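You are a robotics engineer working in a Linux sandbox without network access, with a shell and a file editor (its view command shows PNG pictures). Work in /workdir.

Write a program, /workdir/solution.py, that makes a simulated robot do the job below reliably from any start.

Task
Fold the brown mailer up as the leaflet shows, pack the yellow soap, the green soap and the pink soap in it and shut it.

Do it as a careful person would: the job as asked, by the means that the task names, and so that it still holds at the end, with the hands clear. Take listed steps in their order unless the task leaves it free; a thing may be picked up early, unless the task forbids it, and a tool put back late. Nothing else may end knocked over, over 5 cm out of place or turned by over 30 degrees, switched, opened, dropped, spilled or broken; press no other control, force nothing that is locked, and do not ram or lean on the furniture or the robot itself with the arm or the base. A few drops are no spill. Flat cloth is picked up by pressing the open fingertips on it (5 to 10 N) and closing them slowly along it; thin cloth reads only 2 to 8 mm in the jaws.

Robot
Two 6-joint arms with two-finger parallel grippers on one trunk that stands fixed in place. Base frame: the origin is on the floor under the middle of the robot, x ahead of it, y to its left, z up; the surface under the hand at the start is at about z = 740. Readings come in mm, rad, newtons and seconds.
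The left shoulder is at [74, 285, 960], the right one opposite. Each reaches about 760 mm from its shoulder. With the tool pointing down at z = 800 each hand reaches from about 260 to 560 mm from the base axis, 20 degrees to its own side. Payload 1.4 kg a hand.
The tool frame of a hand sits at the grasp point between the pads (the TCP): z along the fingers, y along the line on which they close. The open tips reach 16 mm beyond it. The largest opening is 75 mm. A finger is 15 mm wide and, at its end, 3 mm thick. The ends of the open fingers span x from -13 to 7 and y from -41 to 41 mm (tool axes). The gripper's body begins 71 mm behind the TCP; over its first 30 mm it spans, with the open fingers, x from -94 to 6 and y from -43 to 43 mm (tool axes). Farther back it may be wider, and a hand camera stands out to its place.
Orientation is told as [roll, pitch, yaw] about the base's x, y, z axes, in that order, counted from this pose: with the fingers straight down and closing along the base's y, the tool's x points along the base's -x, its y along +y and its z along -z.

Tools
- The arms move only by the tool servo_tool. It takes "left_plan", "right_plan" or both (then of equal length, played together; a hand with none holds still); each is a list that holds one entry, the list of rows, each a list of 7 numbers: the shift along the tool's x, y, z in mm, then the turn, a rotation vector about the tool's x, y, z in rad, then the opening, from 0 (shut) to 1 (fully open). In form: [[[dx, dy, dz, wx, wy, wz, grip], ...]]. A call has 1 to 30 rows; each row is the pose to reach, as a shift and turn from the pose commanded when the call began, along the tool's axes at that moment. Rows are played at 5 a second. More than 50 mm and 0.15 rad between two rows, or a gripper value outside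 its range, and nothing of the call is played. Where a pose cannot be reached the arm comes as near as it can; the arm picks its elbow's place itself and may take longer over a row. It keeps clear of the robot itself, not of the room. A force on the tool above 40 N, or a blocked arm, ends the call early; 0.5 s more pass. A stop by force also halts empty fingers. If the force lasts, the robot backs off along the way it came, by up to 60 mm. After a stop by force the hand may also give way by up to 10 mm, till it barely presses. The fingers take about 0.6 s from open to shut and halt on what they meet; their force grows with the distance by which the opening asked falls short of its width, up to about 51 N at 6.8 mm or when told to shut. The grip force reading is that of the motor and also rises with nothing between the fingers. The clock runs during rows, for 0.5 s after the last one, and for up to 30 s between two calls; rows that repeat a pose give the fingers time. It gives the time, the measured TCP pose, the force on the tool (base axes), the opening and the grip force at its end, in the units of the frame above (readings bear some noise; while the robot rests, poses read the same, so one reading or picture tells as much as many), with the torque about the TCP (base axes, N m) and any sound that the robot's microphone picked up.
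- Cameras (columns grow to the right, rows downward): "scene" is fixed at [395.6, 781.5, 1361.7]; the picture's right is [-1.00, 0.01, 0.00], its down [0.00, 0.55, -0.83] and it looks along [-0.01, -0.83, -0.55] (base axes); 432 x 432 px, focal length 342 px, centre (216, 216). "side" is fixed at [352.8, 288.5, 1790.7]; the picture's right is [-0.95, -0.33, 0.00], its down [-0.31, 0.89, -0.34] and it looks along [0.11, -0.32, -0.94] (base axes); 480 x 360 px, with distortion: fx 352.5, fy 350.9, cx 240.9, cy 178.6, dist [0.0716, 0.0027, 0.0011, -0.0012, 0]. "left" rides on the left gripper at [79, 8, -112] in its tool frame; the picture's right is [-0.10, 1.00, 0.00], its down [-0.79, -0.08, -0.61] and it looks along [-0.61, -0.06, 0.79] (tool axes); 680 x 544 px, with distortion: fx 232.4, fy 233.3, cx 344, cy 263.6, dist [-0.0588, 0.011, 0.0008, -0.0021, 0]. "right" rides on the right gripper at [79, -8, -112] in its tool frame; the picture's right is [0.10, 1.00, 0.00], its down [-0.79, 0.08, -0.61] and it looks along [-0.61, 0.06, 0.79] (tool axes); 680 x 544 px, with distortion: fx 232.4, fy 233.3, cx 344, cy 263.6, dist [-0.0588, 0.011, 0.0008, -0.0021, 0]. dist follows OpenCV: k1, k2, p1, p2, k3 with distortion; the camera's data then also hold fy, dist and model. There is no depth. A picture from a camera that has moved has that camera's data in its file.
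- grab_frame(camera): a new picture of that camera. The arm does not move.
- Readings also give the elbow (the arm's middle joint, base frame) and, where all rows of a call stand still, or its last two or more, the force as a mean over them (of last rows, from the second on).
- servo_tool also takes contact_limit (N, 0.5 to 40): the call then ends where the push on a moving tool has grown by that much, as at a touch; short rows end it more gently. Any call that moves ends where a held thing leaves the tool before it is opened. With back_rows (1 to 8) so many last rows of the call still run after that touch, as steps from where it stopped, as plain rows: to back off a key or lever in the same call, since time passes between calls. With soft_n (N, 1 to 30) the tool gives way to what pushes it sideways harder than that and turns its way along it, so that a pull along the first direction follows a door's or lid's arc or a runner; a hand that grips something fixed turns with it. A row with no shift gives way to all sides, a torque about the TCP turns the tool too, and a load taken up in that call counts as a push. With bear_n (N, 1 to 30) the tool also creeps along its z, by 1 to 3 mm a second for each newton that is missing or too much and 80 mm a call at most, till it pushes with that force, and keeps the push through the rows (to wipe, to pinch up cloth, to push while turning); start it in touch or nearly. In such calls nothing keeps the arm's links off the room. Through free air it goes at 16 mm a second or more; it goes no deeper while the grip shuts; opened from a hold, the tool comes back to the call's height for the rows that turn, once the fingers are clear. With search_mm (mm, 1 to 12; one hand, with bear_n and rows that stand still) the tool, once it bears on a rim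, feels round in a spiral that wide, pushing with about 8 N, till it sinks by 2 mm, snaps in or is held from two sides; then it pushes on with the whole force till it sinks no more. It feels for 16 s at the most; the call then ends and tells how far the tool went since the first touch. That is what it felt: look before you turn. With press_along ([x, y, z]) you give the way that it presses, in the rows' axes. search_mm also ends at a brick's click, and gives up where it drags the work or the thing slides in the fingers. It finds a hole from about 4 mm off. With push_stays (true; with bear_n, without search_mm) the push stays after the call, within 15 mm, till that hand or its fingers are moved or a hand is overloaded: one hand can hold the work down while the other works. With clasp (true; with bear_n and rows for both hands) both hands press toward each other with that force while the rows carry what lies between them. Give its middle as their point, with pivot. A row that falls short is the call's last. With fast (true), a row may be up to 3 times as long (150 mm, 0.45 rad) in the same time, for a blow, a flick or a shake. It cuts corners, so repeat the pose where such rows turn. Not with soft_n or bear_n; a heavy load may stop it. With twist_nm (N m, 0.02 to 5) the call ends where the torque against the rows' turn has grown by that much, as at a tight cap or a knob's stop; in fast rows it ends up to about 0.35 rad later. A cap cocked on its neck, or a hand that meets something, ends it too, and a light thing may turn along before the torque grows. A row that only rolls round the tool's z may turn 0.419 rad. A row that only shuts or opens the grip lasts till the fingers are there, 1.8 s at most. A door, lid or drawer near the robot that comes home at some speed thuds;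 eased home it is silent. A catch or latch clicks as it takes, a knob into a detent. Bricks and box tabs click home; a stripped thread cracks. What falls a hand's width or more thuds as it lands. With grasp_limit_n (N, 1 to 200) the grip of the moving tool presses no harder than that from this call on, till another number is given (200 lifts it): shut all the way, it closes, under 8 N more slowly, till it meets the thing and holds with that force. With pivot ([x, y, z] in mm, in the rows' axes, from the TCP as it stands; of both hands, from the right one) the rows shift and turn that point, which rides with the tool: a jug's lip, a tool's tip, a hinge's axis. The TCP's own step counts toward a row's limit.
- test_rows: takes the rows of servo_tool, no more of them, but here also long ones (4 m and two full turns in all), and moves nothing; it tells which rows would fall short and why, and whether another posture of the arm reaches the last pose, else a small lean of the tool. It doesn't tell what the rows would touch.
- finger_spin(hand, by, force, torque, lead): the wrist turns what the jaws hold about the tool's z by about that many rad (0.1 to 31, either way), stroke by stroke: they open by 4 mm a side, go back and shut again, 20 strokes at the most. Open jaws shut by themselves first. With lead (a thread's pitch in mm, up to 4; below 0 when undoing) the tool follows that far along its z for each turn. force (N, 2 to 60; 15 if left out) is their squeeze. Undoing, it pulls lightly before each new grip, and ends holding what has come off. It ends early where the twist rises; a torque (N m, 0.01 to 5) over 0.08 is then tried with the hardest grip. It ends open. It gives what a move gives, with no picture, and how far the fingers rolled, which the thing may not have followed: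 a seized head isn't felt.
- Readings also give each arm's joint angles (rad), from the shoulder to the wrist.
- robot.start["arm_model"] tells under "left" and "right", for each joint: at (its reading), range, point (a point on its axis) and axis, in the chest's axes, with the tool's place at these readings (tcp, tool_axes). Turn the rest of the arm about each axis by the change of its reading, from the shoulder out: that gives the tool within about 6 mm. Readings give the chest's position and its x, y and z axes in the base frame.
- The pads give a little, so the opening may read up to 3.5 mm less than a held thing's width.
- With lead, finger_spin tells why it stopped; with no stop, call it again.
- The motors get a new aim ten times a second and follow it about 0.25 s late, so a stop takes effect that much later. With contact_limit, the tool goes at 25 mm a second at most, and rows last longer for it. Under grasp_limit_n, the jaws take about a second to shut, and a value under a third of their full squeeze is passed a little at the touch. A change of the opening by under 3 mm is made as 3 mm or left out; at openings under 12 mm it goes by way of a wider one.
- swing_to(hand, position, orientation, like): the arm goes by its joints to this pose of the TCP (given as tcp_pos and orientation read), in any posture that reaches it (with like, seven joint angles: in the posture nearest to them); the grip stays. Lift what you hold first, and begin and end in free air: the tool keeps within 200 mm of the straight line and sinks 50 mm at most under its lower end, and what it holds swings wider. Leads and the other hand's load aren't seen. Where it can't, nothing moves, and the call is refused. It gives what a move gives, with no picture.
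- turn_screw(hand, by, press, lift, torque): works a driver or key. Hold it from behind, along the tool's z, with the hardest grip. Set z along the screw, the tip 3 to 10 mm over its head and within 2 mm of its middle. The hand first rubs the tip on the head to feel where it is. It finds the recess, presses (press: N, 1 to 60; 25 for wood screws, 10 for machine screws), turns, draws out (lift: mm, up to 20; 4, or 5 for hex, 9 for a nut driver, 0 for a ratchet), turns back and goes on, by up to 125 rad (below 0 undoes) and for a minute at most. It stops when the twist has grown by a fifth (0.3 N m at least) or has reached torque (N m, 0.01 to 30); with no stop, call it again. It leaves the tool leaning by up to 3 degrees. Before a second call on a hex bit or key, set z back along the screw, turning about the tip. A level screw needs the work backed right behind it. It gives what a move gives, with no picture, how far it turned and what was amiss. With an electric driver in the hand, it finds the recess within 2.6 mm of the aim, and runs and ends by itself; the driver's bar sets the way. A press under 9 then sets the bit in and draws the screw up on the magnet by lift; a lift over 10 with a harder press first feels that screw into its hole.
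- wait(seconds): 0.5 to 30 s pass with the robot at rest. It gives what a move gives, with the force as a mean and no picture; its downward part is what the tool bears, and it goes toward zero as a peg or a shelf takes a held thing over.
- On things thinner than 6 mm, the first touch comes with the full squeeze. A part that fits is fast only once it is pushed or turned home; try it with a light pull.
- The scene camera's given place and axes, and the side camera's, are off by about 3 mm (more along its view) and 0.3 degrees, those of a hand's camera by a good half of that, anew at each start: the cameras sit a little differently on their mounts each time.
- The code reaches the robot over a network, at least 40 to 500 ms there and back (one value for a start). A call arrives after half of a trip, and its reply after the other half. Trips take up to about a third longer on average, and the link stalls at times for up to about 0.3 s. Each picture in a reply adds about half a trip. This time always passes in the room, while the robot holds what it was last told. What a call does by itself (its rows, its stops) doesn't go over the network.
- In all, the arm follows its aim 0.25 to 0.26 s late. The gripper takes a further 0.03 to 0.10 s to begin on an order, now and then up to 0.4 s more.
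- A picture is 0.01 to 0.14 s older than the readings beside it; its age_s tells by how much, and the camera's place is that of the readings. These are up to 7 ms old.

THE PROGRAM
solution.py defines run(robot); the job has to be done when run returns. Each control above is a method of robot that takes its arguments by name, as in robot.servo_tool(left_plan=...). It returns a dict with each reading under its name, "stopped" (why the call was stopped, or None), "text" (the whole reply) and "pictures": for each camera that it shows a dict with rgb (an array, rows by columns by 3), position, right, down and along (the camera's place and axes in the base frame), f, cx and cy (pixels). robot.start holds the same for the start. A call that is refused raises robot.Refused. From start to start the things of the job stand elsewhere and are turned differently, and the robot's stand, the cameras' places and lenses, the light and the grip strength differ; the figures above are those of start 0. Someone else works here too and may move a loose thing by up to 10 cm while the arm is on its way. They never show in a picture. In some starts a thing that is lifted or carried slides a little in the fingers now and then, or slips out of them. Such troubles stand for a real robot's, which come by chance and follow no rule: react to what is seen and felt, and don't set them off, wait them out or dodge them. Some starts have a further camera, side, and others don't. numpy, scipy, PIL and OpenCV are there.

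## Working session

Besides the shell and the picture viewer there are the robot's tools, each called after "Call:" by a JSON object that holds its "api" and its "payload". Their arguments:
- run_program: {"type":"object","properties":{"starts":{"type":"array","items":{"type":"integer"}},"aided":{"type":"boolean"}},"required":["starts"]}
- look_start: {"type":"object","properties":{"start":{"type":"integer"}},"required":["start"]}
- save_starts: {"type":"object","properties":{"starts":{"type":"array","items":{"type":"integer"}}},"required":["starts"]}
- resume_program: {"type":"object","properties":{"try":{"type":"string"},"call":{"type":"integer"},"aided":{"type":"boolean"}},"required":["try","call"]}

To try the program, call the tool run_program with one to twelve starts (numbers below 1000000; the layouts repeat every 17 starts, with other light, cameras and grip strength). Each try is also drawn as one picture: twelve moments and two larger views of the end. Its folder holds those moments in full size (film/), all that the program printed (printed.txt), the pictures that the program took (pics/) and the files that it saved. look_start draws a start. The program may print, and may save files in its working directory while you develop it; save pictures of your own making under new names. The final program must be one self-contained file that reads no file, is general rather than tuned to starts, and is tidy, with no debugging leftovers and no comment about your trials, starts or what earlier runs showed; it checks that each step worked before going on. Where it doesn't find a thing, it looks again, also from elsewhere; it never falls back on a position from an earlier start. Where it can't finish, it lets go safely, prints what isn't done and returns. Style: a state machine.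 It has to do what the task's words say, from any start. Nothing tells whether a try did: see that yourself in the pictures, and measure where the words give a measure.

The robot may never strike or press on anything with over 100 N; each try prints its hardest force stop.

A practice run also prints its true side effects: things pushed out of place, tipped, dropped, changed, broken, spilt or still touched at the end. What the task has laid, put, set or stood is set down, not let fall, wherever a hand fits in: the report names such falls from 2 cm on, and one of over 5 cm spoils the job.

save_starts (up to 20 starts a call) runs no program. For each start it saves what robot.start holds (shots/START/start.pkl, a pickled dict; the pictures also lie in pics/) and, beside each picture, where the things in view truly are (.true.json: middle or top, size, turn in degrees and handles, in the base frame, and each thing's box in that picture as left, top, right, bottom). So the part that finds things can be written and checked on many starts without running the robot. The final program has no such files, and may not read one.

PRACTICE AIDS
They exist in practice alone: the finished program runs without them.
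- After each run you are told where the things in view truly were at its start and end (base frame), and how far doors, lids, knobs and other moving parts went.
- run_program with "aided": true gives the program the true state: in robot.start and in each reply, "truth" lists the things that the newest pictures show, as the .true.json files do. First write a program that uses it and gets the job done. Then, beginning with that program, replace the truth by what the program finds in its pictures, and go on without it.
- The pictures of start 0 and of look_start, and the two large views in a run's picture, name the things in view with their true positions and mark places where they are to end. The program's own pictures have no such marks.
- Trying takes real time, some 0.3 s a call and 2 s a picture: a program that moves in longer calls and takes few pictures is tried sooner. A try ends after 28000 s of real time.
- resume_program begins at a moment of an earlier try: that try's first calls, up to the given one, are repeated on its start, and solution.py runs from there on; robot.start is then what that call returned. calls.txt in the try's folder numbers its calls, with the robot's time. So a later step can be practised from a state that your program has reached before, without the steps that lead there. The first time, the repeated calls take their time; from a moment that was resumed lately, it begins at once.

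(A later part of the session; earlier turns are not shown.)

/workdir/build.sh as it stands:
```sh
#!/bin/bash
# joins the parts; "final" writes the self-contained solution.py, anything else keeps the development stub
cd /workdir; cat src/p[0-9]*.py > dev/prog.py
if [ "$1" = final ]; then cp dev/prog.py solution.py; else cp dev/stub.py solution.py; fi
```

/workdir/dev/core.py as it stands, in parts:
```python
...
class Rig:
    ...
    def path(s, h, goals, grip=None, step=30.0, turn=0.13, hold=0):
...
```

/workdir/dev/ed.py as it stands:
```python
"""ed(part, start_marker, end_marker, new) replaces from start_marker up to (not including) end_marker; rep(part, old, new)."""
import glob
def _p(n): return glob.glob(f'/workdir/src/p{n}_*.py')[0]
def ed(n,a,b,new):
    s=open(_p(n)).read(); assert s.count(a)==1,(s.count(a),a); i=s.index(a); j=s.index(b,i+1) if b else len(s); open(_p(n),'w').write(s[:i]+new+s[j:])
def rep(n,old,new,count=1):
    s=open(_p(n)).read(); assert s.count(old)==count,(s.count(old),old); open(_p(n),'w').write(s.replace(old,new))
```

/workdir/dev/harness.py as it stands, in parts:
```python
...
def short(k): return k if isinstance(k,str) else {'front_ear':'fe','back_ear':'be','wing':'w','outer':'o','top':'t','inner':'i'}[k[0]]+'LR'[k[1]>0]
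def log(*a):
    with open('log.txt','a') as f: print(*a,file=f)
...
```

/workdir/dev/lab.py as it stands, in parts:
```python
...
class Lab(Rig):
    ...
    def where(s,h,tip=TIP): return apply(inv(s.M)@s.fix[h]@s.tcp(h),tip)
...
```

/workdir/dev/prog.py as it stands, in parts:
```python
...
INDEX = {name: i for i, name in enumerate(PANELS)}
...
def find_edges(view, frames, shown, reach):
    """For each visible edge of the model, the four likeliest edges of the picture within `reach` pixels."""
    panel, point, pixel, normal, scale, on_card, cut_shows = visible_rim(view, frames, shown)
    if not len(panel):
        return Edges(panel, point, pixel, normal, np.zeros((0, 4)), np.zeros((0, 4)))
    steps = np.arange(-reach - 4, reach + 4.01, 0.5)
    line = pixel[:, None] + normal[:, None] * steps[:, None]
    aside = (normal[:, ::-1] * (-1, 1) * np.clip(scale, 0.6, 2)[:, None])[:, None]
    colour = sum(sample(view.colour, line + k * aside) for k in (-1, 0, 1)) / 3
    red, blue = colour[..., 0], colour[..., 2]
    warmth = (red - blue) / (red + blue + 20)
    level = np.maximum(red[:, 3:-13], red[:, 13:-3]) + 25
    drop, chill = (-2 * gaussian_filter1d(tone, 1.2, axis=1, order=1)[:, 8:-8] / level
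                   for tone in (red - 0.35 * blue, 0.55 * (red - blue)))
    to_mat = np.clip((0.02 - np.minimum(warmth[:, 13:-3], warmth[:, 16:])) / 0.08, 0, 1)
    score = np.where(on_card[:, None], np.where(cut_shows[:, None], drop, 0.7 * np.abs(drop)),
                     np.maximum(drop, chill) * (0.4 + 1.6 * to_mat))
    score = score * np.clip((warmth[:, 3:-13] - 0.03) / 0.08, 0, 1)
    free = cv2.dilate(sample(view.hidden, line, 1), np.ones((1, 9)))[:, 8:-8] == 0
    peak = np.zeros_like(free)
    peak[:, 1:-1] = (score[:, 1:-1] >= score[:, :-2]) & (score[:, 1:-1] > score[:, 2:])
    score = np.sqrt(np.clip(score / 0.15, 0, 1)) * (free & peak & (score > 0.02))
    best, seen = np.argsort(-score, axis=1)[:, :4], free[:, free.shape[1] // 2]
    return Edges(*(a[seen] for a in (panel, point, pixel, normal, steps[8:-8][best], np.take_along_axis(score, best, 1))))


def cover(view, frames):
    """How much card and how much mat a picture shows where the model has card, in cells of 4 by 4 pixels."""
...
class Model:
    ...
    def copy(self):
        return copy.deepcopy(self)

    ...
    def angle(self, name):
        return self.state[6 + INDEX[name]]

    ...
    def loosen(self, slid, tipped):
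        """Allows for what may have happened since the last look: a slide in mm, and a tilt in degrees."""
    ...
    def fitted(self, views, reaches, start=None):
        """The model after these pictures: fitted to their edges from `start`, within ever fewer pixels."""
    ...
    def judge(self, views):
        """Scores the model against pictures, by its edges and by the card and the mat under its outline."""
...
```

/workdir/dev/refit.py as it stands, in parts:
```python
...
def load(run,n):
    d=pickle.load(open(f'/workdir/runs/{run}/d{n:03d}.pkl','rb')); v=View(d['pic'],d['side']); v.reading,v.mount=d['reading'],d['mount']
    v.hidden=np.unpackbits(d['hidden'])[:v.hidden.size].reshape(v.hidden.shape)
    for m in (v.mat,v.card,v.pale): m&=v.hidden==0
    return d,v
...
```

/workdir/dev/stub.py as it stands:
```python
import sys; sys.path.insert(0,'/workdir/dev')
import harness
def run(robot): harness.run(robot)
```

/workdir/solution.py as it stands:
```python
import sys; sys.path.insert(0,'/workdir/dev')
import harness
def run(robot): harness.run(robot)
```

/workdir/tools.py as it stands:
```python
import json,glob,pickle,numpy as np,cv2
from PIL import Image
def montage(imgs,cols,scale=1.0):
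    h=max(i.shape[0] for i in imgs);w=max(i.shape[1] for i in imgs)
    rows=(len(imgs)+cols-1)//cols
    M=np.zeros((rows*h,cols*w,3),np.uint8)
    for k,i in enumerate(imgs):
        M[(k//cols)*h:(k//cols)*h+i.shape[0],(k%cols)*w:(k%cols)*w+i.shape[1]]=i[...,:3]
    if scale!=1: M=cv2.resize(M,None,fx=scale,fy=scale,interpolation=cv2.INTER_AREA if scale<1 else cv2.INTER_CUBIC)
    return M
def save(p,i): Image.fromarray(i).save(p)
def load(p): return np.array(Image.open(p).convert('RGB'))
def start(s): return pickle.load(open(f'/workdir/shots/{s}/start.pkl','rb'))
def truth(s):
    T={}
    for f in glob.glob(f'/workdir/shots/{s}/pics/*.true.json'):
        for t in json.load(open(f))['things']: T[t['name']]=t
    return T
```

View /workdir/tmp/m.png

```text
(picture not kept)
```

```bash
cd /workdir; for r in 118_start1003 118_start1005 116_start0; do grep -A14 "== CREASE_TUCK" runs/$r/log.txt | grep -v "^     >" | cut -c1-200; done
```

```text
== CREASE_TUCK [] call 309 t=547
  crease_tuck  v70 R[ 93  49 228] lag1 jump3 v71 L[119 -16 160] lag1 jump4 ag68/61 st8 box(391,-21,-90)
  survey  v72 R[156 -18 171] lag1 jump9 v73 L[164 -15 171] lag0 jump13 ag73/69 st7 box(385,-26,-89) tuck=61 wL=59 wR=61
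== WINGS_IN [] call 324 t=576
  put_wings_in  v74 R[106  33 155] lag1 jump1 v75 L[106  33 153] lag1 jump1 ag72/69 st2 box(385,-26,-89)
  put_wings_in  v76 R[ 72  29 149] lag1 jump2 v77 L[ 72  28 148] lag1 jump2 ag69/69 st8 box(385,-26,-89) wL=91 wR=91
  put_wings_in  v78 R[ 15 -11 163] lag1 jump7 ag71 st15 box(392,-24,-89) lid=41 tuck=74 wL=97~91
  survey  v79 R[161 -28 171] lag2 jump2 v80 L[161 -26 173] lag1 jump3 ag75/74 st8 box(392,-24,-90) wL=88 wR=88
== TUCK_IN [] call 346 t=612
  put_tuck_in  v81 L[-5 76 77] lag2 jump4 ag69 st3 box(392,-24,-90) lid=48 tuck=61 wL=88~92
  put_tuck_in  v82 R[  0 -36 154] lag1 jump1 ag68 st1 box(389,-25,-90) wL=88~92
  put_tuck_in  v83 R[  1 -27 112] lag4 jump3 ag68 st3 box(391,-24,-90) lid=52 tuck=82 wL=88~92
  put_tuck_in  v84 R[  1 -16 102] lag9 jump4 ag73 st6 box(395,-24,-90) tuck=98 wL=88~92
  put_tuck_in  v85 R[ 1 -6 98] lag14 jump4 ag71 st5 box(399,-25,-88) tuck=113 wL=88~92
  put_tuck_in  v86 R[ 1 -1 99] lag15 jump1 ag74 st3 box(399,-25,-87) tuck=119 wL=88~92
== CREASE_TUCK [] call 383 t=693
  crease_tuck  v80 R[ 94  50 226] lag1 jump4 v81 L[116 -18 162] lag1 jump5 ag56/60 st12 box(387,17,-91)
  survey  v82 R[155 -14 171] lag1 jump12 v83 L[165 -16 170] lag1 jump13 ag66/68 st7 box(379,11,-91) tuck=63 wL=60 wR=61
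== WINGS_IN [] call 398 t=723
  put_wings_in  v84 R[106  34 151] lag2 jump2 v85 L[105  33 152] lag3 jump1 ag67/64 st5 box(379,11,-91)
  put_wings_in  v86 R[ 71  29 151] lag0 jump1 v87 L[ 72  30 148] lag2 jump2 ag63/67 st4 box(379,11,-91) wL=93 wR=94
  put_wings_in  v88 R[ 10  -9 161] lag1 jump6 ag67 st7 box(386,9,-90) lid=42 tuck=74 wR=88
  survey  v89 R[162 -26 171] lag1 jump3 v90 L[159 -30 171] lag0 jump5 ag69/74 st8 box(386,10,-90) lid=47 tuck=63 wL=88~93 wR=88
== TUCK_IN [] call 420 t=763
  put_tuck_in  v91 L[-4 77 78] lag2 jump3 ag66 st2 box(386,10,-90) wL=88~94
  put_tuck_in  v92 R[ -1 -35 155] lag2 jump1 ag62 st1 box(384,9,-90) wL=88~94
  put_tuck_in  v93 R[ -1 -26 115] lag2 jump4 ag60 st2 box(385,10,-91) tuck=83 wL=88~94
  put_tuck_in  v94 R[ -1 -14 104] lag6 jump3 ag69 st3 box(388,9,-90) tuck=101 wL=88~94
  put_tuck_in  v95 R[-1 -6 99] lag11 jump3 ag66 st8 box(391,9,-89) tuck=113 wL=88~94
  put_tuck_in  v96 R[ 0 -1 99] lag13 jump2 ag68 st7 box(393,8,-88) tuck=119 wL=88~94
== CREASE_TUCK [] call 319 t=520
  crease_tuck  v72 R[ 92  51 228] lag1 jump3 v73 L[117 -16 161] lag1 jump4 ag71/57 st8 box(385,-21,-90)
  survey  v74 R[156 -21 170] lag1 jump7 v75 L[165 -20 169] lag1 jump7 ag71/68 st7 box(384,-25,-90) tuck=60 wL=62 wR=62
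== WINGS_IN [] call 334 t=547
  put_wings_in  v76 R[106  36 154] lag1 jump0 v77 L[106  34 153] lag2 jump1 ag73/67 st2 box(384,-25,-90)
  put_wings_in  v78 R[ 72  29 149] lag1 jump2 v79 L[ 72  30 150] lag0 jump2 ag69/66 st8 box(384,-25,-90) wL=92 wR=91
  put_wings_in  v80 R[ 19 -11 162] lag1 jump9 ag75 st8 box(393,-19,-92) lid=39 tuck=76 wL=104~91
  survey  v81 R[163 -20 171] lag2 jump3 v82 L[158 -33 172] lag2 jump3 ag75/75 st6 box(391,-20,-92) tuck=60 wL=88 wR=88
== TUCK_IN [] call 356 t=581
  put_tuck_in  v83 L[-6 75 76] lag2 jump3 ag62 st2 box(391,-20,-92) lid=47
  put_tuck_in  v84 R[ -1 -35 156] lag1 jump2 ag70 st1 box(389,-20,-92)
  put_tuck_in  v85 R[  0 -28 113] lag3 jump4 ag69 st3 box(390,-20,-92) tuck=83
  put_tuck_in  v86 R[ -1 -16 102] lag8 jump5 ag71 st4 box(395,-20,-91) tuck=100
  put_tuck_in  v87 R[-1 -5 97] lag12 jump4 ag72 st4 box(399,-21,-89) tuck=115
  put_tuck_in  v88 R[-1 -1 99] lag13 jump1 ag72 st3 box(399,-22,-89) tuck=120
```

```bash
cd /workdir; grep -n "" runs/117_start1003/calls.txt | sed -n 335,372p | awk '{printf "%s %s %s|",$1,$2,$4}'; echo; ls runs/118_start1003/pics/*.png | tail -32 | xargs -n1 basename | tr '\n' ' '; cat > /tmp/c.py <<'E'
import sys; sys.path.insert(0,'/workdir')
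from tools import *
fs=sys.argv[1:]; ims=[]
for f in fs:
    i=load(glob.glob('/workdir/runs/'+f+'_*.png')[0])[60:340,170:590]; i=cv2.resize(i,None,fx=2,fy=2,interpolation=cv2.INTER_CUBIC); i=np.clip(255*(i/255.)**.7,0,255).astype(np.uint8); cv2.putText(i,f,(4,16),0,.6,(255,255,0),2); ims.append(i)
save('/workdir/tmp/m.png',montage(ims,2))
E
cp /tmp/c.py dev/zoom.py
```

```text
335:335 585.4 grab_frame|336:336 585.8 grab_frame|337:337 591.1 servo_tool|338:338 592.3 wait|339:339 592.6 grab_frame|340:340 592.9 grab_frame|341:341 594.9 servo_tool|342:342 596.0 servo_tool|343:343 598.9 servo_tool|344:344 602.7 wait|345:345 604.7 servo_tool|346:346 605.8 servo_tool|347:347 607.0 servo_tool|348:348 611.4 servo_tool|349:349 612.6 wait|350:350 612.8 grab_frame|351:351 613.2 grab_frame|352:352 616.2 servo_tool|353:353 617.5 wait|354:354 617.7 grab_frame|355:355 618.0 grab_frame|356:356 620.2 servo_tool|357:357 621.5 wait|358:358 621.7 grab_frame|359:359 622.1 grab_frame|360:360 625.4 servo_tool|361:361 626.6 servo_tool|362:362 630.0 servo_tool|363:363 631.2 wait|364:364 631.4 grab_frame|365:365 638.2 servo_tool|366:366 639.7 servo_tool|367:367 642.3 servo_tool|368:368 646.0 wait|369:369 648.4 servo_tool|370:370 651.8 servo_tool|371:371 653.0 wait|372:372 653.2 grab_frame|
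316_right.png 321_right.png 326_right.png 331_right.png 332_left.png 335_right.png 336_left.png 349_right.png 350_left.png 353_right.png 354_left.png 365_right.png 366_left.png 369_right.png 370_left.png 373_right.png 374_left.png 379_right.png 388_right.png 389_left.png 393_left.png 397_right.png 402_right.png 405_right.png 408_right.png 411_right.png 414_right.png 421_right.png 422_left.png 426_right.png 431_right.png 432_left.png 
```

```bash
cd /workdir; python3 dev/zoom.py 117_start1003/pics/401 118_start1003/pics/373 117_start1003/pics/402 118_start1003/pics/374; cat runs/117_start1003/pics/401_right.json | head -c 900
```

```text
{"position": [299.5, -164.9, 974.1], "right": [0.265, 0.5283, 0.8067], "down": [0.5761, -0.7575, 0.3068], "along": [0.7732, 0.3834, -0.5051], "f": 232.4, "cx": 344.0, "cy": 263.6, "fy": 233.3, "dist": [-0.0588, 0.011, 0.0008, -0.0021, 0], "model": "radial", "age_s": 0.047}
```

View /workdir/tmp/m.png

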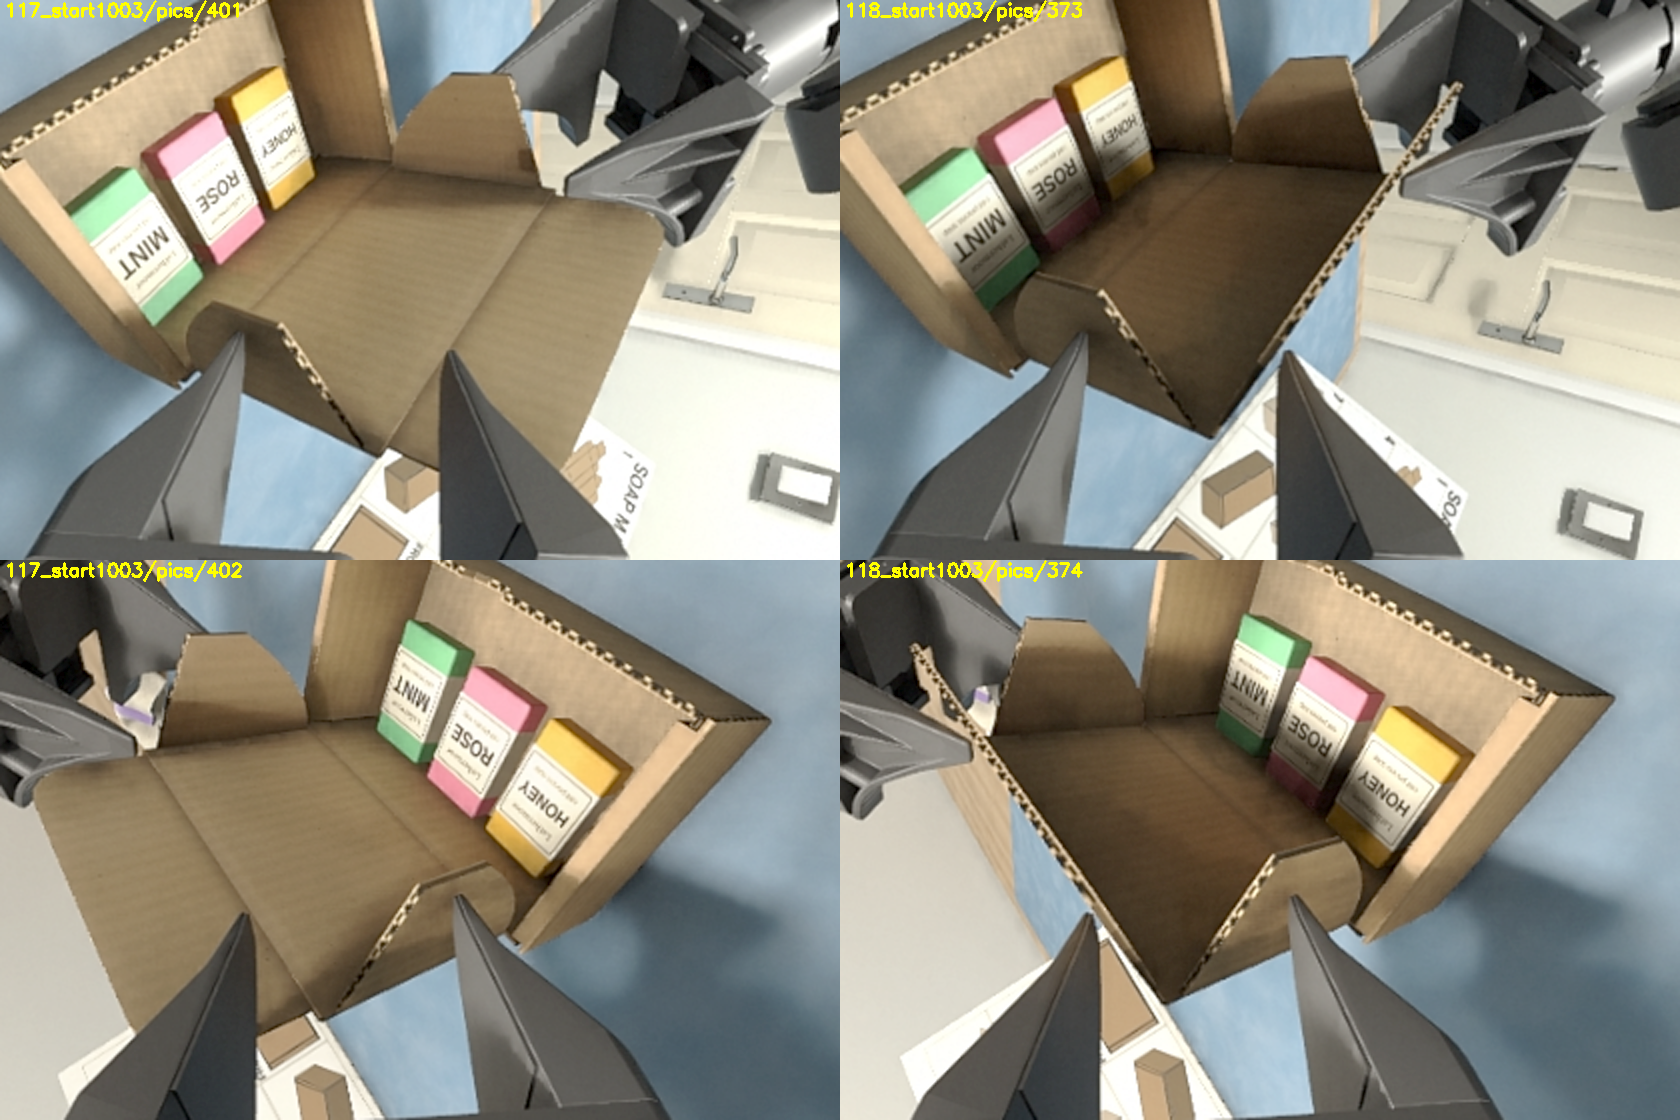

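```bash
cd /workdir; python3 dev/zoom.py 117_start1003/pics/382 118_start1003/pics/353 117_start1003/pics/383 118_start1003/pics/354; for f in 117_start1003/pics/382_right 118_start1003/pics/353_right 117_start1003/pics/383_left 118_start1003/pics/354_left; do cut -c1-170 runs/$f.json; echo; done
```

```text
{"position": [382.2, -258.2, 989.9], "right": [-0.7507, -0.0775, -0.656], "down": [-0.6604, 0.1133, 0.7424], "along": [0.0168, 0.9905, -0.1362], "f": 232.4, "cx": 344.0, 

{"position": [452.2, -257.5, 1007.7], "right": [-0.9917, -0.0807, -0.1006], "down": [-0.1092, 0.1104, 0.9879], "along": [-0.0686, 0.9907, -0.1182], "f": 232.4, "cx": 344.

{"position": [246.1, 165.5, 932.9], "right": [0.4928, 0.8696, 0.0298], "down": [0.0623, -0.0693, 0.9956], "along": [0.8679, -0.4888, -0.0883], "f": 232.4, "cx": 344.0, "c

{"position": [251.2, 168.5, 931.2], "right": [0.4999, 0.8654, 0.0341], "down": [0.0565, -0.0718, 0.9958], "along": [0.8643, -0.4959, -0.0847], "f": 232.4, "cx": 344.0, "c
```

View /workdir/tmp/m.png

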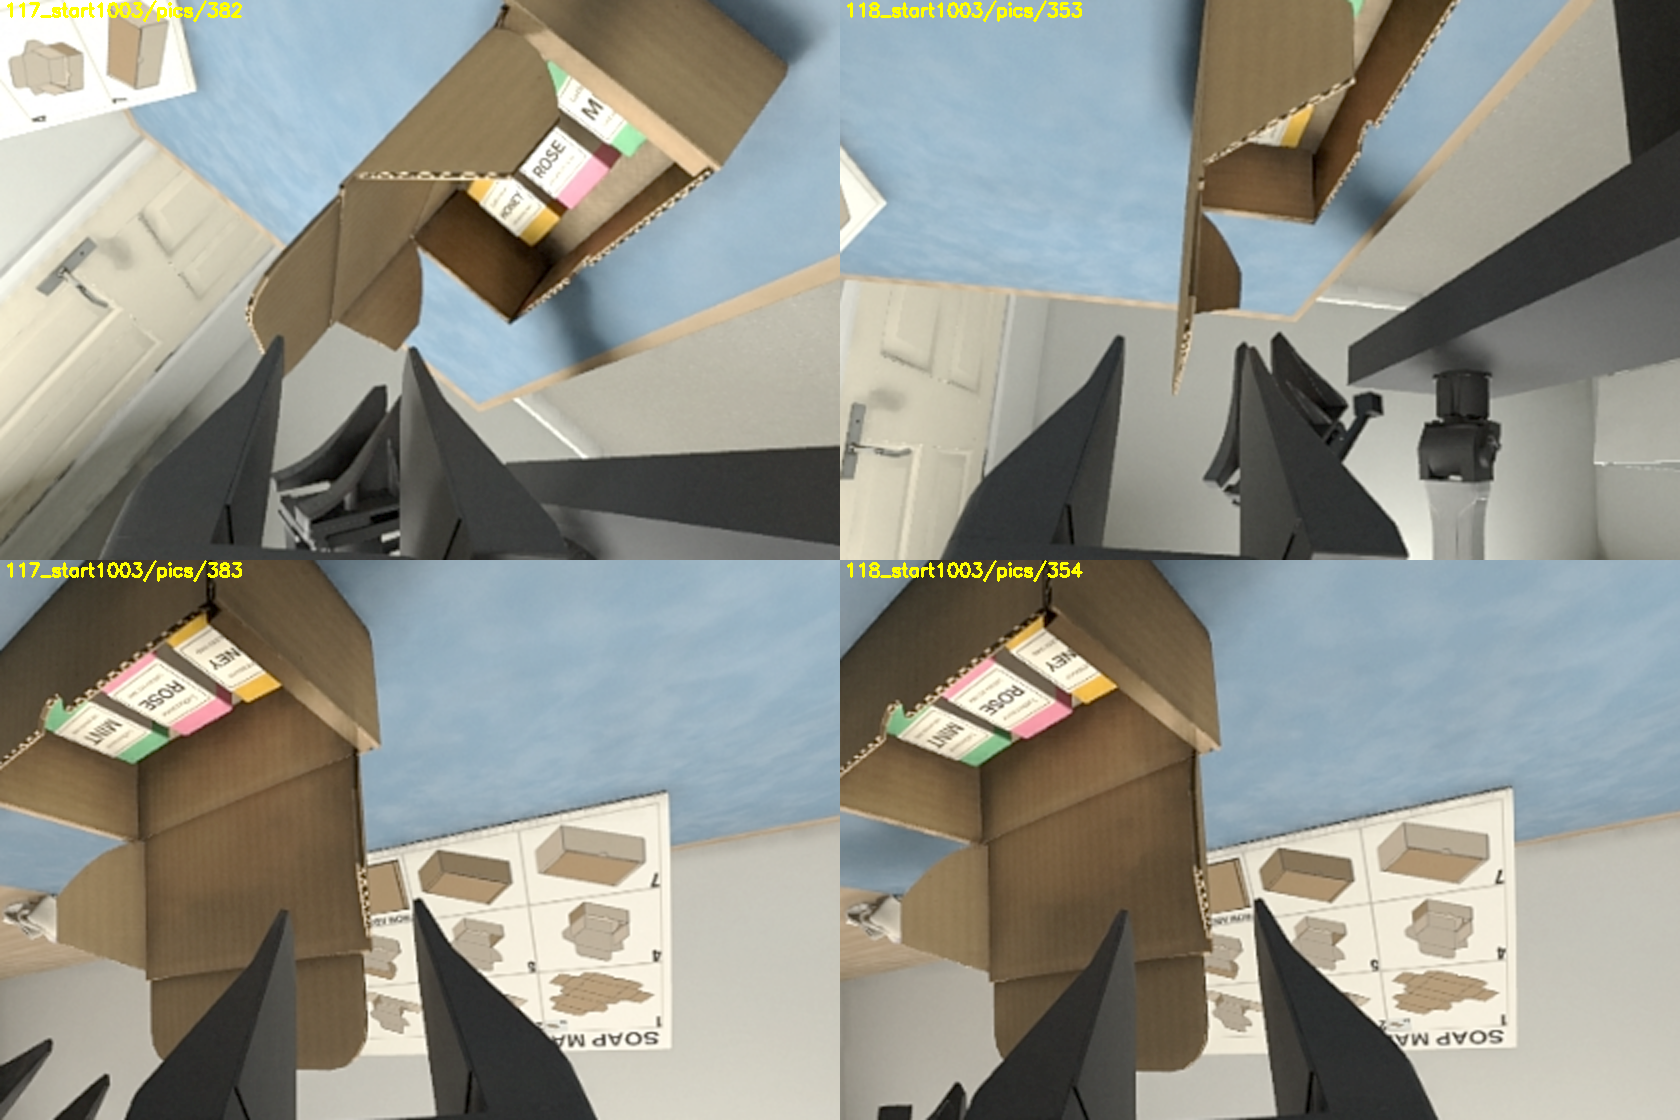

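```bash
cd /workdir; sed -n 1,150p src/p3_sight.py
```

```text
# ---------------------------------------------------------------------------------------- pictures

SOAP_SIZE = vec(42, 64, 17)
SOAP_CORNERS = np.array([(x, y, z) for x in (-0.5, 0.5) for y in (-0.5, 0.5) for z in (0, 1)]) * SOAP_SIZE
# Each soap's range of hues, its least saturation, and that where the picture is overexposed.
SOAP_HUES = {'yellow': (24, 75, 0.28, 0.18), 'green': (80, 175, 0.17, 0.07), 'pink': (292, 376, 0.15, 0.035)}


class View:
    """A picture and its camera. `place` is the camera's pose, and `side` names the hand that carries it."""

    def __init__(self, picture, side=None):
        self.side = side
        self.place = pose(orthonormal(np.array([picture[k] for k in ('right', 'down', 'along')]).T), picture['position'])
        self.focal = vec(picture['f'], picture.get('fy', picture['f']))
        self.centre = vec(picture['cx'], picture['cy'])
        self.lens = np.array(picture.get('dist', np.zeros(5)), float)
        self.colour = cv2.GaussianBlur(picture['rgb'].astype(np.float32), (0, 0), 0.6)
        self.hidden = np.zeros(self.colour.shape[:2], np.uint8)
        red, green, blue = np.moveaxis(self.colour, 2, 0)
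        self.hue, saturation, value = np.moveaxis(cv2.cvtColor(self.colour / 255, cv2.COLOR_RGB2HSV), 2, 0)
        self.saturation = saturation * (value > 0.1)
        total = red + blue + 12
        self.mat = (blue - red > 0.07 * total) & (green - blue < 0.03 * total)
        self.card = (self.hue > 15) & (self.hue < 62) & (self.saturation > 0.2)
        self.pale = (saturation < 0.45) & (value > 0.1) & ~self.mat

    @property
    def eye(self):
        return self.place[:3, 3]

    def coloured(self, name):
        """The saturation where the picture has a soap's hue, and where that is enough for the soap."""
        low, high, *least = SOAP_HUES[name]
        tint = self.saturation * ((self.hue - low) % 360 < high - low) * (self.hidden == 0)
        return tint, tint > np.interp(self.colour.max(2), (238, 250), least)

    def depth(self, points):
        return (points - self.eye) @ self.place[:3, 2]

    def project(self, points):
        seen = (points - self.eye) @ self.place[:3, :3]
        x, y = np.moveaxis(seen[..., :2] / np.maximum(seen[..., 2:], 1e-3), -1, 0)
        k1, k2, p1, p2, k3 = self.lens
        r2 = np.minimum(x * x + y * y, 9)
        k = 1 + r2 * (k1 + r2 * (k2 + r2 * k3))
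        bent = [x * k + 2 * p1 * x * y + p2 * (r2 + 2 * x * x), y * k + p1 * (r2 + 2 * y * y) + 2 * p2 * x * y]
        return np.stack(bent, -1) * self.focal + self.centre

    def spread_out(self, mask, grid):
        """A mask of the picture as it lies on these points."""
        ahead = self.depth(grid) > 0.45 * norm(grid - self.eye, axis=-1)
        return sample(mask.astype(np.float32), self.project(grid)) * ahead

    def flatten(self, pixels):
        """Pixels as points of the plane one unit in front of the camera."""
        matrix = np.array([(self.focal[0], 0, self.centre[0]), (0, self.focal[1], self.centre[1]), (0, 0, 1)])
        pixels = np.asarray(pixels, float).reshape(-1, 1, 2)
        return cv2.undistortPointsIter(pixels, matrix, self.lens, None, None, (3, 20, 1e-6)).reshape(-1, 2)

    def on_plane(self, pixels, height):
        rays = np.insert(self.flatten(pixels), 2, 1, axis=1) @ self.place[:3, :3].T
        return self.eye + rays * ((height - self.eye[2]) / np.minimum(rays[:, 2:], -0.01))

    def hide(self, solids):
        """Marks what these convex solids cover as not seen."""
        layer = np.zeros_like(self.hidden)
        for corners in solids:
            corners = corners[self.depth(corners) > 5]
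            if len(corners) > 2:
                pixels = np.clip(self.project(corners), -2000, 3000).astype(np.int32)
                cv2.fillConvexPoly(layer, cv2.convexHull(pixels), 1)
        self.hidden |= cv2.dilate(layer, np.ones((5, 5), np.uint8))
        for mask in (self.mat, self.card, self.pale):
            mask &= self.hidden == 0

    def gradient(self, points, normals):
        """How far each point's image moves along its normal for a millimetre along each axis."""
        moved = self.project(points + 0.1 * np.eye(3)[:, None]) - self.project(points)
        return 10 * (moved * normals).sum(2).T

    def normals(self, points, along, out):
        """Where edges lie in the picture, their normals there (toward `out`), and the pixels to a millimetre."""
        pixels = self.project(points)
        tangent = self.project(points + along) - pixels
        scale = norm(tangent, axis=1)
        normals = tangent[:, ::-1] * (1, -1) / np.maximum(scale, 1e-6)[:, None]
        return pixels, normals * np.sign(dots(self.project(points + 0.2 * out) - pixels, normals))[:, None], scale


def dots(a, b):
    return (a * b).sum(-1)


def sample(image, pixels, outside=0):
    pixels = pixels.astype(np.float32)
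    return cv2.remap(image, pixels[..., 0], pixels[..., 1], cv2.INTER_LINEAR, borderValue=outside)


def nominal_mount(side):
    axes = [(0.0977 * side, -0.787, -0.6092), (0.9952, 0.0771 * side, 0.0598 * side), (0, -0.6122, 0.7907)]
    return pose(orthonormal(np.array(axes)), (79, -8 * side, -112))


def find_mount(view, width):
    """The hand camera's pose on its gripper, from the outline of the open fingers; and the share of that seen."""
    outer_z, inner_z = np.arange(12, -45, -4.0), np.arange(10, -22, -4.0)
    outer_y = np.interp(-outer_z, (-12, 8, 12, 44), (2.88, 6.45, 7.25, 20.66))
    inner_x = (-9.2, -12.9, -16.3, -19.1, -21.7, -24.1, -26.5, -29.4)
    edges = []
    for s in (-1, 1):
        y = s * width / 2 - 0.2
        edges += [((6.8, y + s * thick, z), (0, s * slope, 1), (0, s, 0))
                  for z, thick, slope in zip(outer_z, outer_y, np.gradient(outer_y, outer_z))]
        edges += [((x, y, z), (0.8, 0, 1), -EX) for x, z in zip(inner_x, inner_z)]
        edges += [((6.3, y + s * 1.1, 15.4), EY, EZ)] * 2
    points, along, out = np.moveaxis(np.array(edges, float), 1, 0)
    view.place, shift = nominal_mount(view.side), np.zeros(3)
    for reach in (7, 4, 2):
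        pixels, normals, _ = view.normals(points, along / 2, out)
        steps = np.arange(-reach - 2, reach + 2.01, 0.1)
        light = sample(view.colour.sum(2), pixels[:, None] + normals[:, None] * steps[:, None])
        rise = gaussian_filter1d(light, 6, axis=1, order=1)[:, 20:-20] * 10
        offset, clarity = steps[20:-20][rise.argmax(1)], np.clip(rise.max(1) / 40, 0, 1) ** 2
        J, change = -view.gradient(points, normals), np.zeros(3)
        for softness in (3, 2, 1, 0.5, 0.5):
            weight = clarity / (1 + ((offset - J @ change) / softness) ** 2)
            change = np.linalg.solve(J.T * weight @ J + 0.02 * np.eye(3), J.T @ (weight * offset) - 0.02 * shift)
        shift += change
        view.place = shifted(view.place, *change)
    return view.place, weight.mean()


def mesh(xs, ys, z):
    return np.stack(np.meshgrid(xs, ys, [z], indexing='ij'), -1)[:, :, 0]


def mean_under(image, stencil):
    return cv2.filter2D(image, -1, (stencil / stencil.sum()).astype(np.float32), borderType=cv2.BORDER_CONSTANT)


def find_blank(views):
    """The flat blank's pose from any pictures of the table, and how well it fits (1 at best)."""
    grid = mesh(np.arange(-100, 1000, 4.0), np.arange(-600, 600, 4.0), TABLE + 2)
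    card = sum(view.spread_out(view.card, grid) for view in views)
    mat = sum(view.spread_out(view.mat, grid) for view in views)
    card, mat = (card, mat) / np.maximum(card + mat, 1)
    stencil, found = mesh(*[np.arange(-312, 313, 4.0)] * 2, 0), []
    for yaw in range(-180, 180, 4):
        inside = (panel_at(stencil @ turn(EZ, yaw)) != 255).astype(np.float32)
```

```bash
cd /workdir; cat > dev/w1.py <<'E'
"""score of the model as a function of one crease's angle, in surveys"""
import sys,re; sys.path.insert(0,'/workdir/dev')
from refit import *
def surveys(run):
    st=None
    for l in open(f'/workdir/runs/{run}/log.txt'):
        if l.startswith('=='): st=l.split()[1]
        if l.startswith('  survey'): yield st,[int(x) for x in re.findall(r' v(\d+)',l)]
if __name__=='__main__':
  for run in sys.argv[1:]:
    last={st:ns for st,ns in surveys(run)}
    for st in ('PACK','CREASE_TUCK'):
        L=[load(run,n) for n in last[st]]; m=L[0][0]['after']; vs=[v for _,v in L]; out=[]
        for a in range(-20,100,10):
            x=m.copy(); x.state[6+INDEX['tuck']]=a+(m.angle('tuck')+5)%10-5; x.judge(vs); out.append(x.score)
        print(run,st,round(m.angle('tuck')),(np.array(out)-max(out)).round().astype(int))
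E
python3 dev/w1.py 118_start1003 118_start1004 118_start1005 118_start1006 116_start8 116_start12
```

```text
118_start1003 PACK 1 [-15 -17 -17 -19 -22 -14 -18 -26   0  -6 -48 -48]
118_start1003 CREASE_TUCK 64 [-59 -60 -62 -64 -66 -86 -57 -26   0 -23 -30 -35]
118_start1004 PACK 1 [-13 -13 -12 -19 -22 -14 -18 -27   0  -7 -55 -56]
118_start1004 CREASE_TUCK 64 [-58 -60 -61 -62 -65 -81 -56 -26   0 -27 -35 -37]
118_start1005 PACK 6 [-13 -15 -16 -15 -20 -22 -20 -27  -5   0 -37 -41]
118_start1005 CREASE_TUCK 65 [-41 -43 -49 -51 -53 -71 -50 -21   0 -34 -37 -41]
118_start1006 PACK -1 [-12 -13 -15 -19 -22 -24 -19 -24   0  -3 -24 -26]
118_start1006 CREASE_TUCK 63 [-37 -39 -37 -42 -43 -33 -41  -9   0 -16 -20 -24]
116_start8 PACK 4 [-15 -15 -11 -20 -22 -17 -22 -13   0 -25 -43 -43]
116_start8 CREASE_TUCK 63 [-41 -43 -45 -46 -47 -39 -45 -10   0  -4  -6 -11]
116_start12 PACK 3 [-13 -12 -12 -19 -22 -15 -19 -20   0 -18 -56 -57]
116_start12 CREASE_TUCK 64 [-34 -36 -42 -43 -45 -40 -42 -10   0 -17 -21 -28]
```

```bash
cd /workdir; cat > dev/w2.py <<'E'
import sys; sys.path.insert(0,'/workdir/dev')
from w1 import *
run,st=sys.argv[1:3]; ns={s:n for s,n in surveys(run)}[st]; L=[load(run,n) for n in ns]; m=L[0][0]['after']; ims=[]
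for a in map(float,sys.argv[4:]):
    x=m.copy(); x.state[6+INDEX[eval(sys.argv[3])]]=a; row=[]
    for _,v in L:
        x.aim(v); im=np.clip(v.colour,0,255).astype(np.uint8); im[v.hidden>0]//=2; im=cv2.resize(im,None,fx=3,fy=3,interpolation=cv2.INTER_CUBIC); e=find_edges(v,x.frames,x.shown,3); g=(e.weight*(abs(e.offset)<=1.5)).max(1,initial=0)
        for p,w in zip(e.pixel,g): cv2.circle(im,tuple((p*3+1).round().astype(int).tolist()),2,(int(255*min(1,2-2*w)),int(255*min(1,2*w)),0),-1)
        c=e.pixel.mean(0).astype(int)*3; row.append(im[max(0,c[1]-290):max(0,c[1]-290)+620,max(0,c[0]-400):max(0,c[0]-400)+800]); print(a,round(g.sum()),len(g),cover(v,x.frames))
    ims.append(np.hstack(row))
Image.fromarray(np.vstack(ims)).save('/workdir/tmp/m.png')
E
python3 dev/w2.py 118_start1003 PACK "'tuck'" 1 62
```

```text
1.0 305 427 (np.int64(1329), np.int64(11))
1.0 297 426 (np.int64(1321), np.int64(29))
62.0 305 387 (np.int64(1141), np.int64(11))
62.0 297 388 (np.int64(1145), np.int64(29))
```

View /workdir/tmp/m.png

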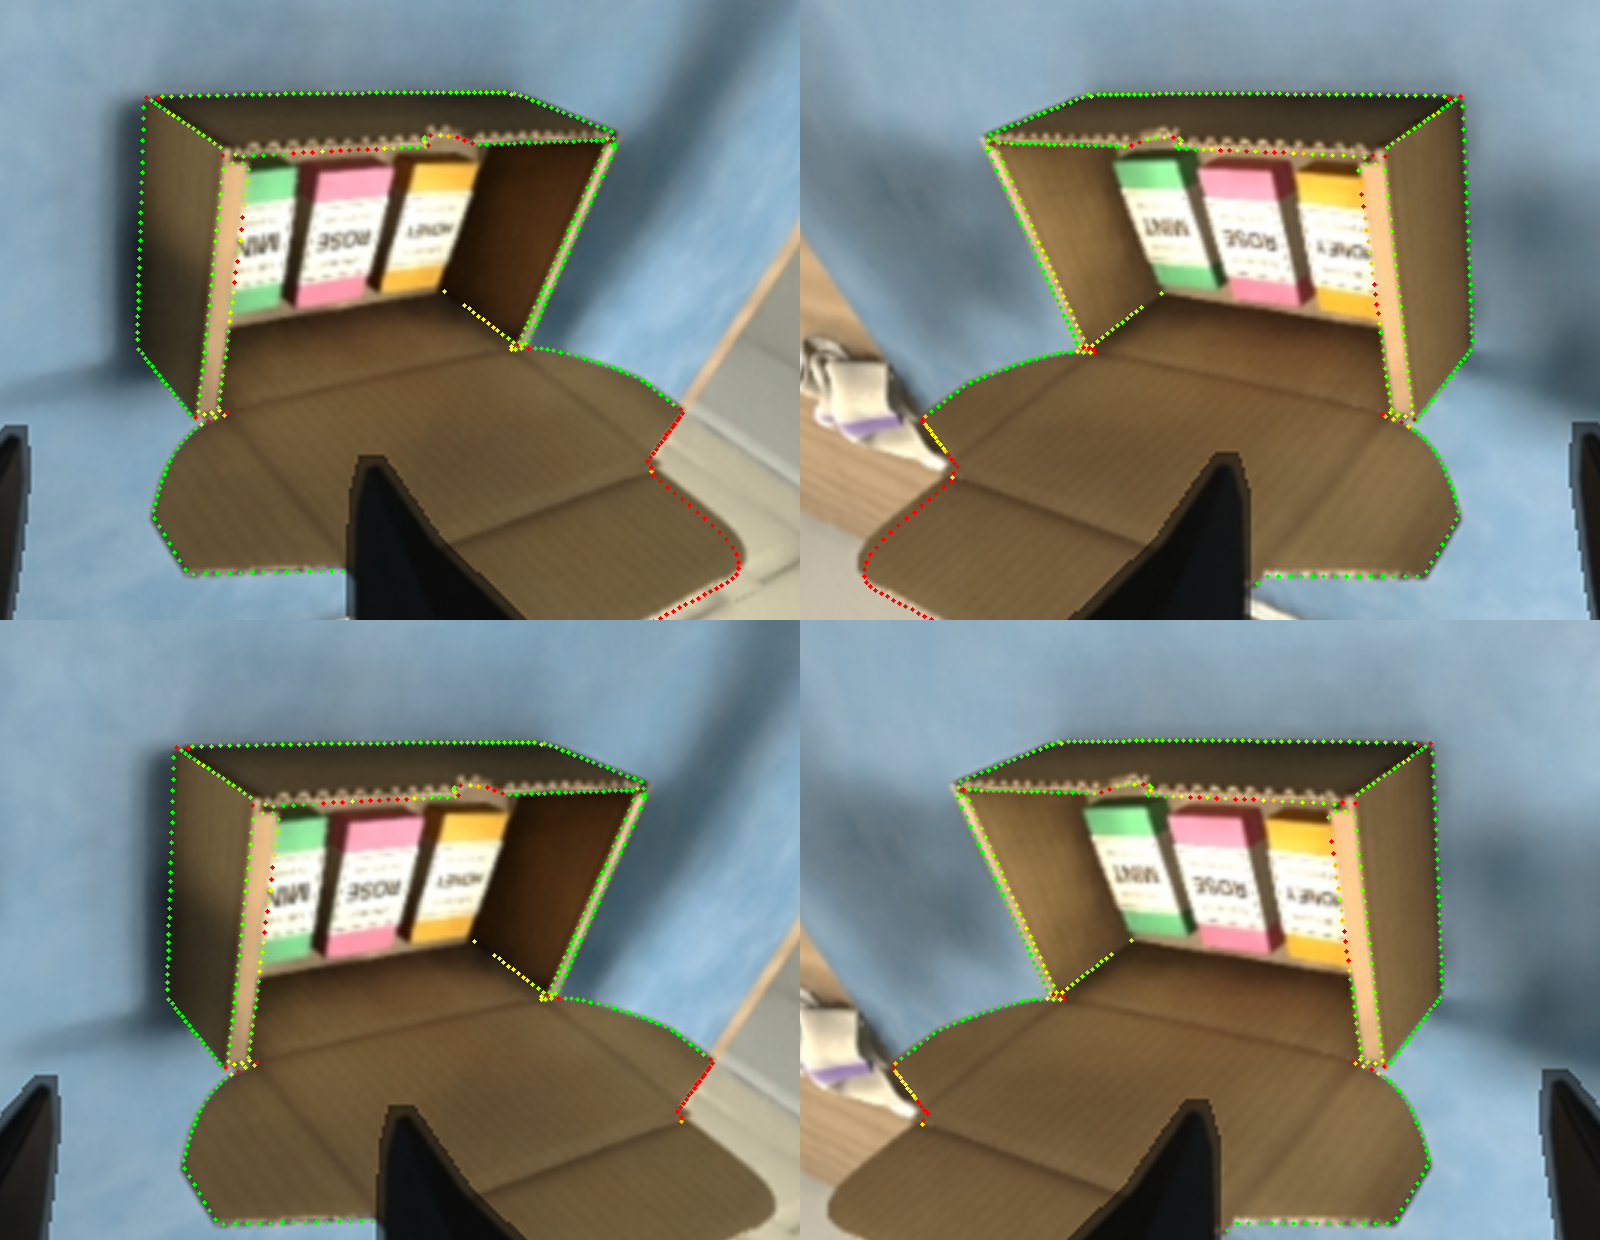

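```bash
cd /workdir; cat > dev/w3.py <<'E'
"""per state and crease: least margin of the fitted angle's score over any angle more than 22 deg away"""
import sys; sys.path.insert(0,'/workdir/dev')
from w1 import *
from collections import defaultdict
from multiprocessing import Pool
def one(run):
    res=[]; last={}
    for st,ns in surveys(run): last[st+(str(sum(k.startswith(st) for k in last)) if st in('SIDE_WALL',) else '')]=ns
    for st,ns in last.items():
        if st in('CENTRE','MOVE_SOAP'): continue
        L=[load(run,n) for n in ns]; vs=[v for _,v in L]; m=L[0][0]['after'].copy(); m.loosen(1,.5); m=m.fitted(vs,(6,4,3)); m.judge(vs); s0=m.score
        for name,i in INDEX.items():
            if name in m.locked or name=='floor': continue
            best=(-999,0)
            for a in range(-20,131,10):
                if abs(a-m.angle(name))>22:
                    x=copy.copy(m); x.state=m.state.copy(); x.state[6+i]=a; x.judge(vs); best=max(best,(x.score,a))
            res.append((st,short(name).rstrip('LR'),s0-best[0],round(m.angle(name)),best[1]))
    return res
if __name__=='__main__':
    R=defaultdict(lambda:defaultdict(list))
    for res in Pool(2).map(one,sys.argv[1:]):
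        for st,n,*r in res: R[st][n].append(r)
    for st in R: print(st,*[f'{n}:{min(r)[0]:.0f}({min(r)[1]}>{min(r)[2]})' for n,r in R[st].items() if min(r)[0]<15])
E
export OMP_NUM_THREADS=1 OPENBLAS_NUM_THREADS=1; time python3 dev/w3.py 118_start1003 118_start1005 116_start8 116_start12
cat > /tmp/e.py <<'E'
import sys; sys.path.insert(0,'/workdir/dev')
from ed import *
ed(3,"    level = np.maximum(red[:, 3:-13]","    score = score * np.clip((warmth[:, 3:-13]","""    level = np.maximum(red[:, 3:-13], red[:, 13:-3]) + 25
    drop, chill, glare = (-2 * gaussian_filter1d(tone, 1.2, axis=1, order=1)[:, 8:-8] / level
                          for tone in (red - 0.35 * blue, 0.55 * (red - blue), -blue))
    beyond = np.minimum(warmth[:, 13:-3], warmth[:, 16:])
    to_mat = np.clip((0.02 - beyond) / 0.08, 0, 1)
    to_pale = np.clip((warmth[:, 3:-13] - beyond - 0.04) / 0.08, 0, 1) * (1 - to_mat)
    score = np.where(on_card[:, None], np.where(cut_shows[:, None], drop, 0.7 * np.abs(drop)),
                     np.maximum(np.maximum(drop, chill) * (0.4 + 1.6 * to_mat), 0.4 * glare * to_pale))
""")
E
python3 /tmp/e.py; ./build.sh; echo; python3 dev/w3.py 118_start1003 118_start1005 116_start8 116_start12
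```

```text
FIND fe:13(0>30) i:9(0>30)
BACK_EAR
BACK_WALL tuck:2(-1>100)
FRONT_WALL tuck:1(-2>100)
FRONT_EAR tuck:-0(-3>100) fe:4(89>0)
SIDE_WALL0 tuck:-18(0>60) fe:8(86>20) be:12(88>110)
SIDE_WALL1 tuck:-20(3>70)
PACK tuck:-21(6>70)
CREASE_WINGS tuck:-20(1>50)
CREASE_TUCK tuck:7(63>100)
WINGS_IN w:6(88>110)
TUCK_IN w:-2(87>110)
PRESS_HOME tuck:4(86>120) w:-3(92>120)
RECOVER tuck:-23(4>70)

FIND fe:12(0>30) i:9(0>30)
BACK_EAR
BACK_WALL tuck:5(0>100)
FRONT_WALL tuck:5(-2>100)
FRONT_EAR tuck:7(-3>110) fe:3(89>0)
SIDE_WALL0 fe:8(86>20) be:12(87>110)
SIDE_WALL1 tuck:13(5>70)
PACK tuck:14(5>70)
CREASE_WINGS
CREASE_TUCK tuck:10(63>110)
WINGS_IN w:8(88>110)
TUCK_IN w:-2(87>110)
PRESS_HOME tuck:5(86>120) w:-3(92>120)
RECOVER tuck:6(6>70)
real	0m23.013s
user	0m44.812s
sys	0m0.148s
```

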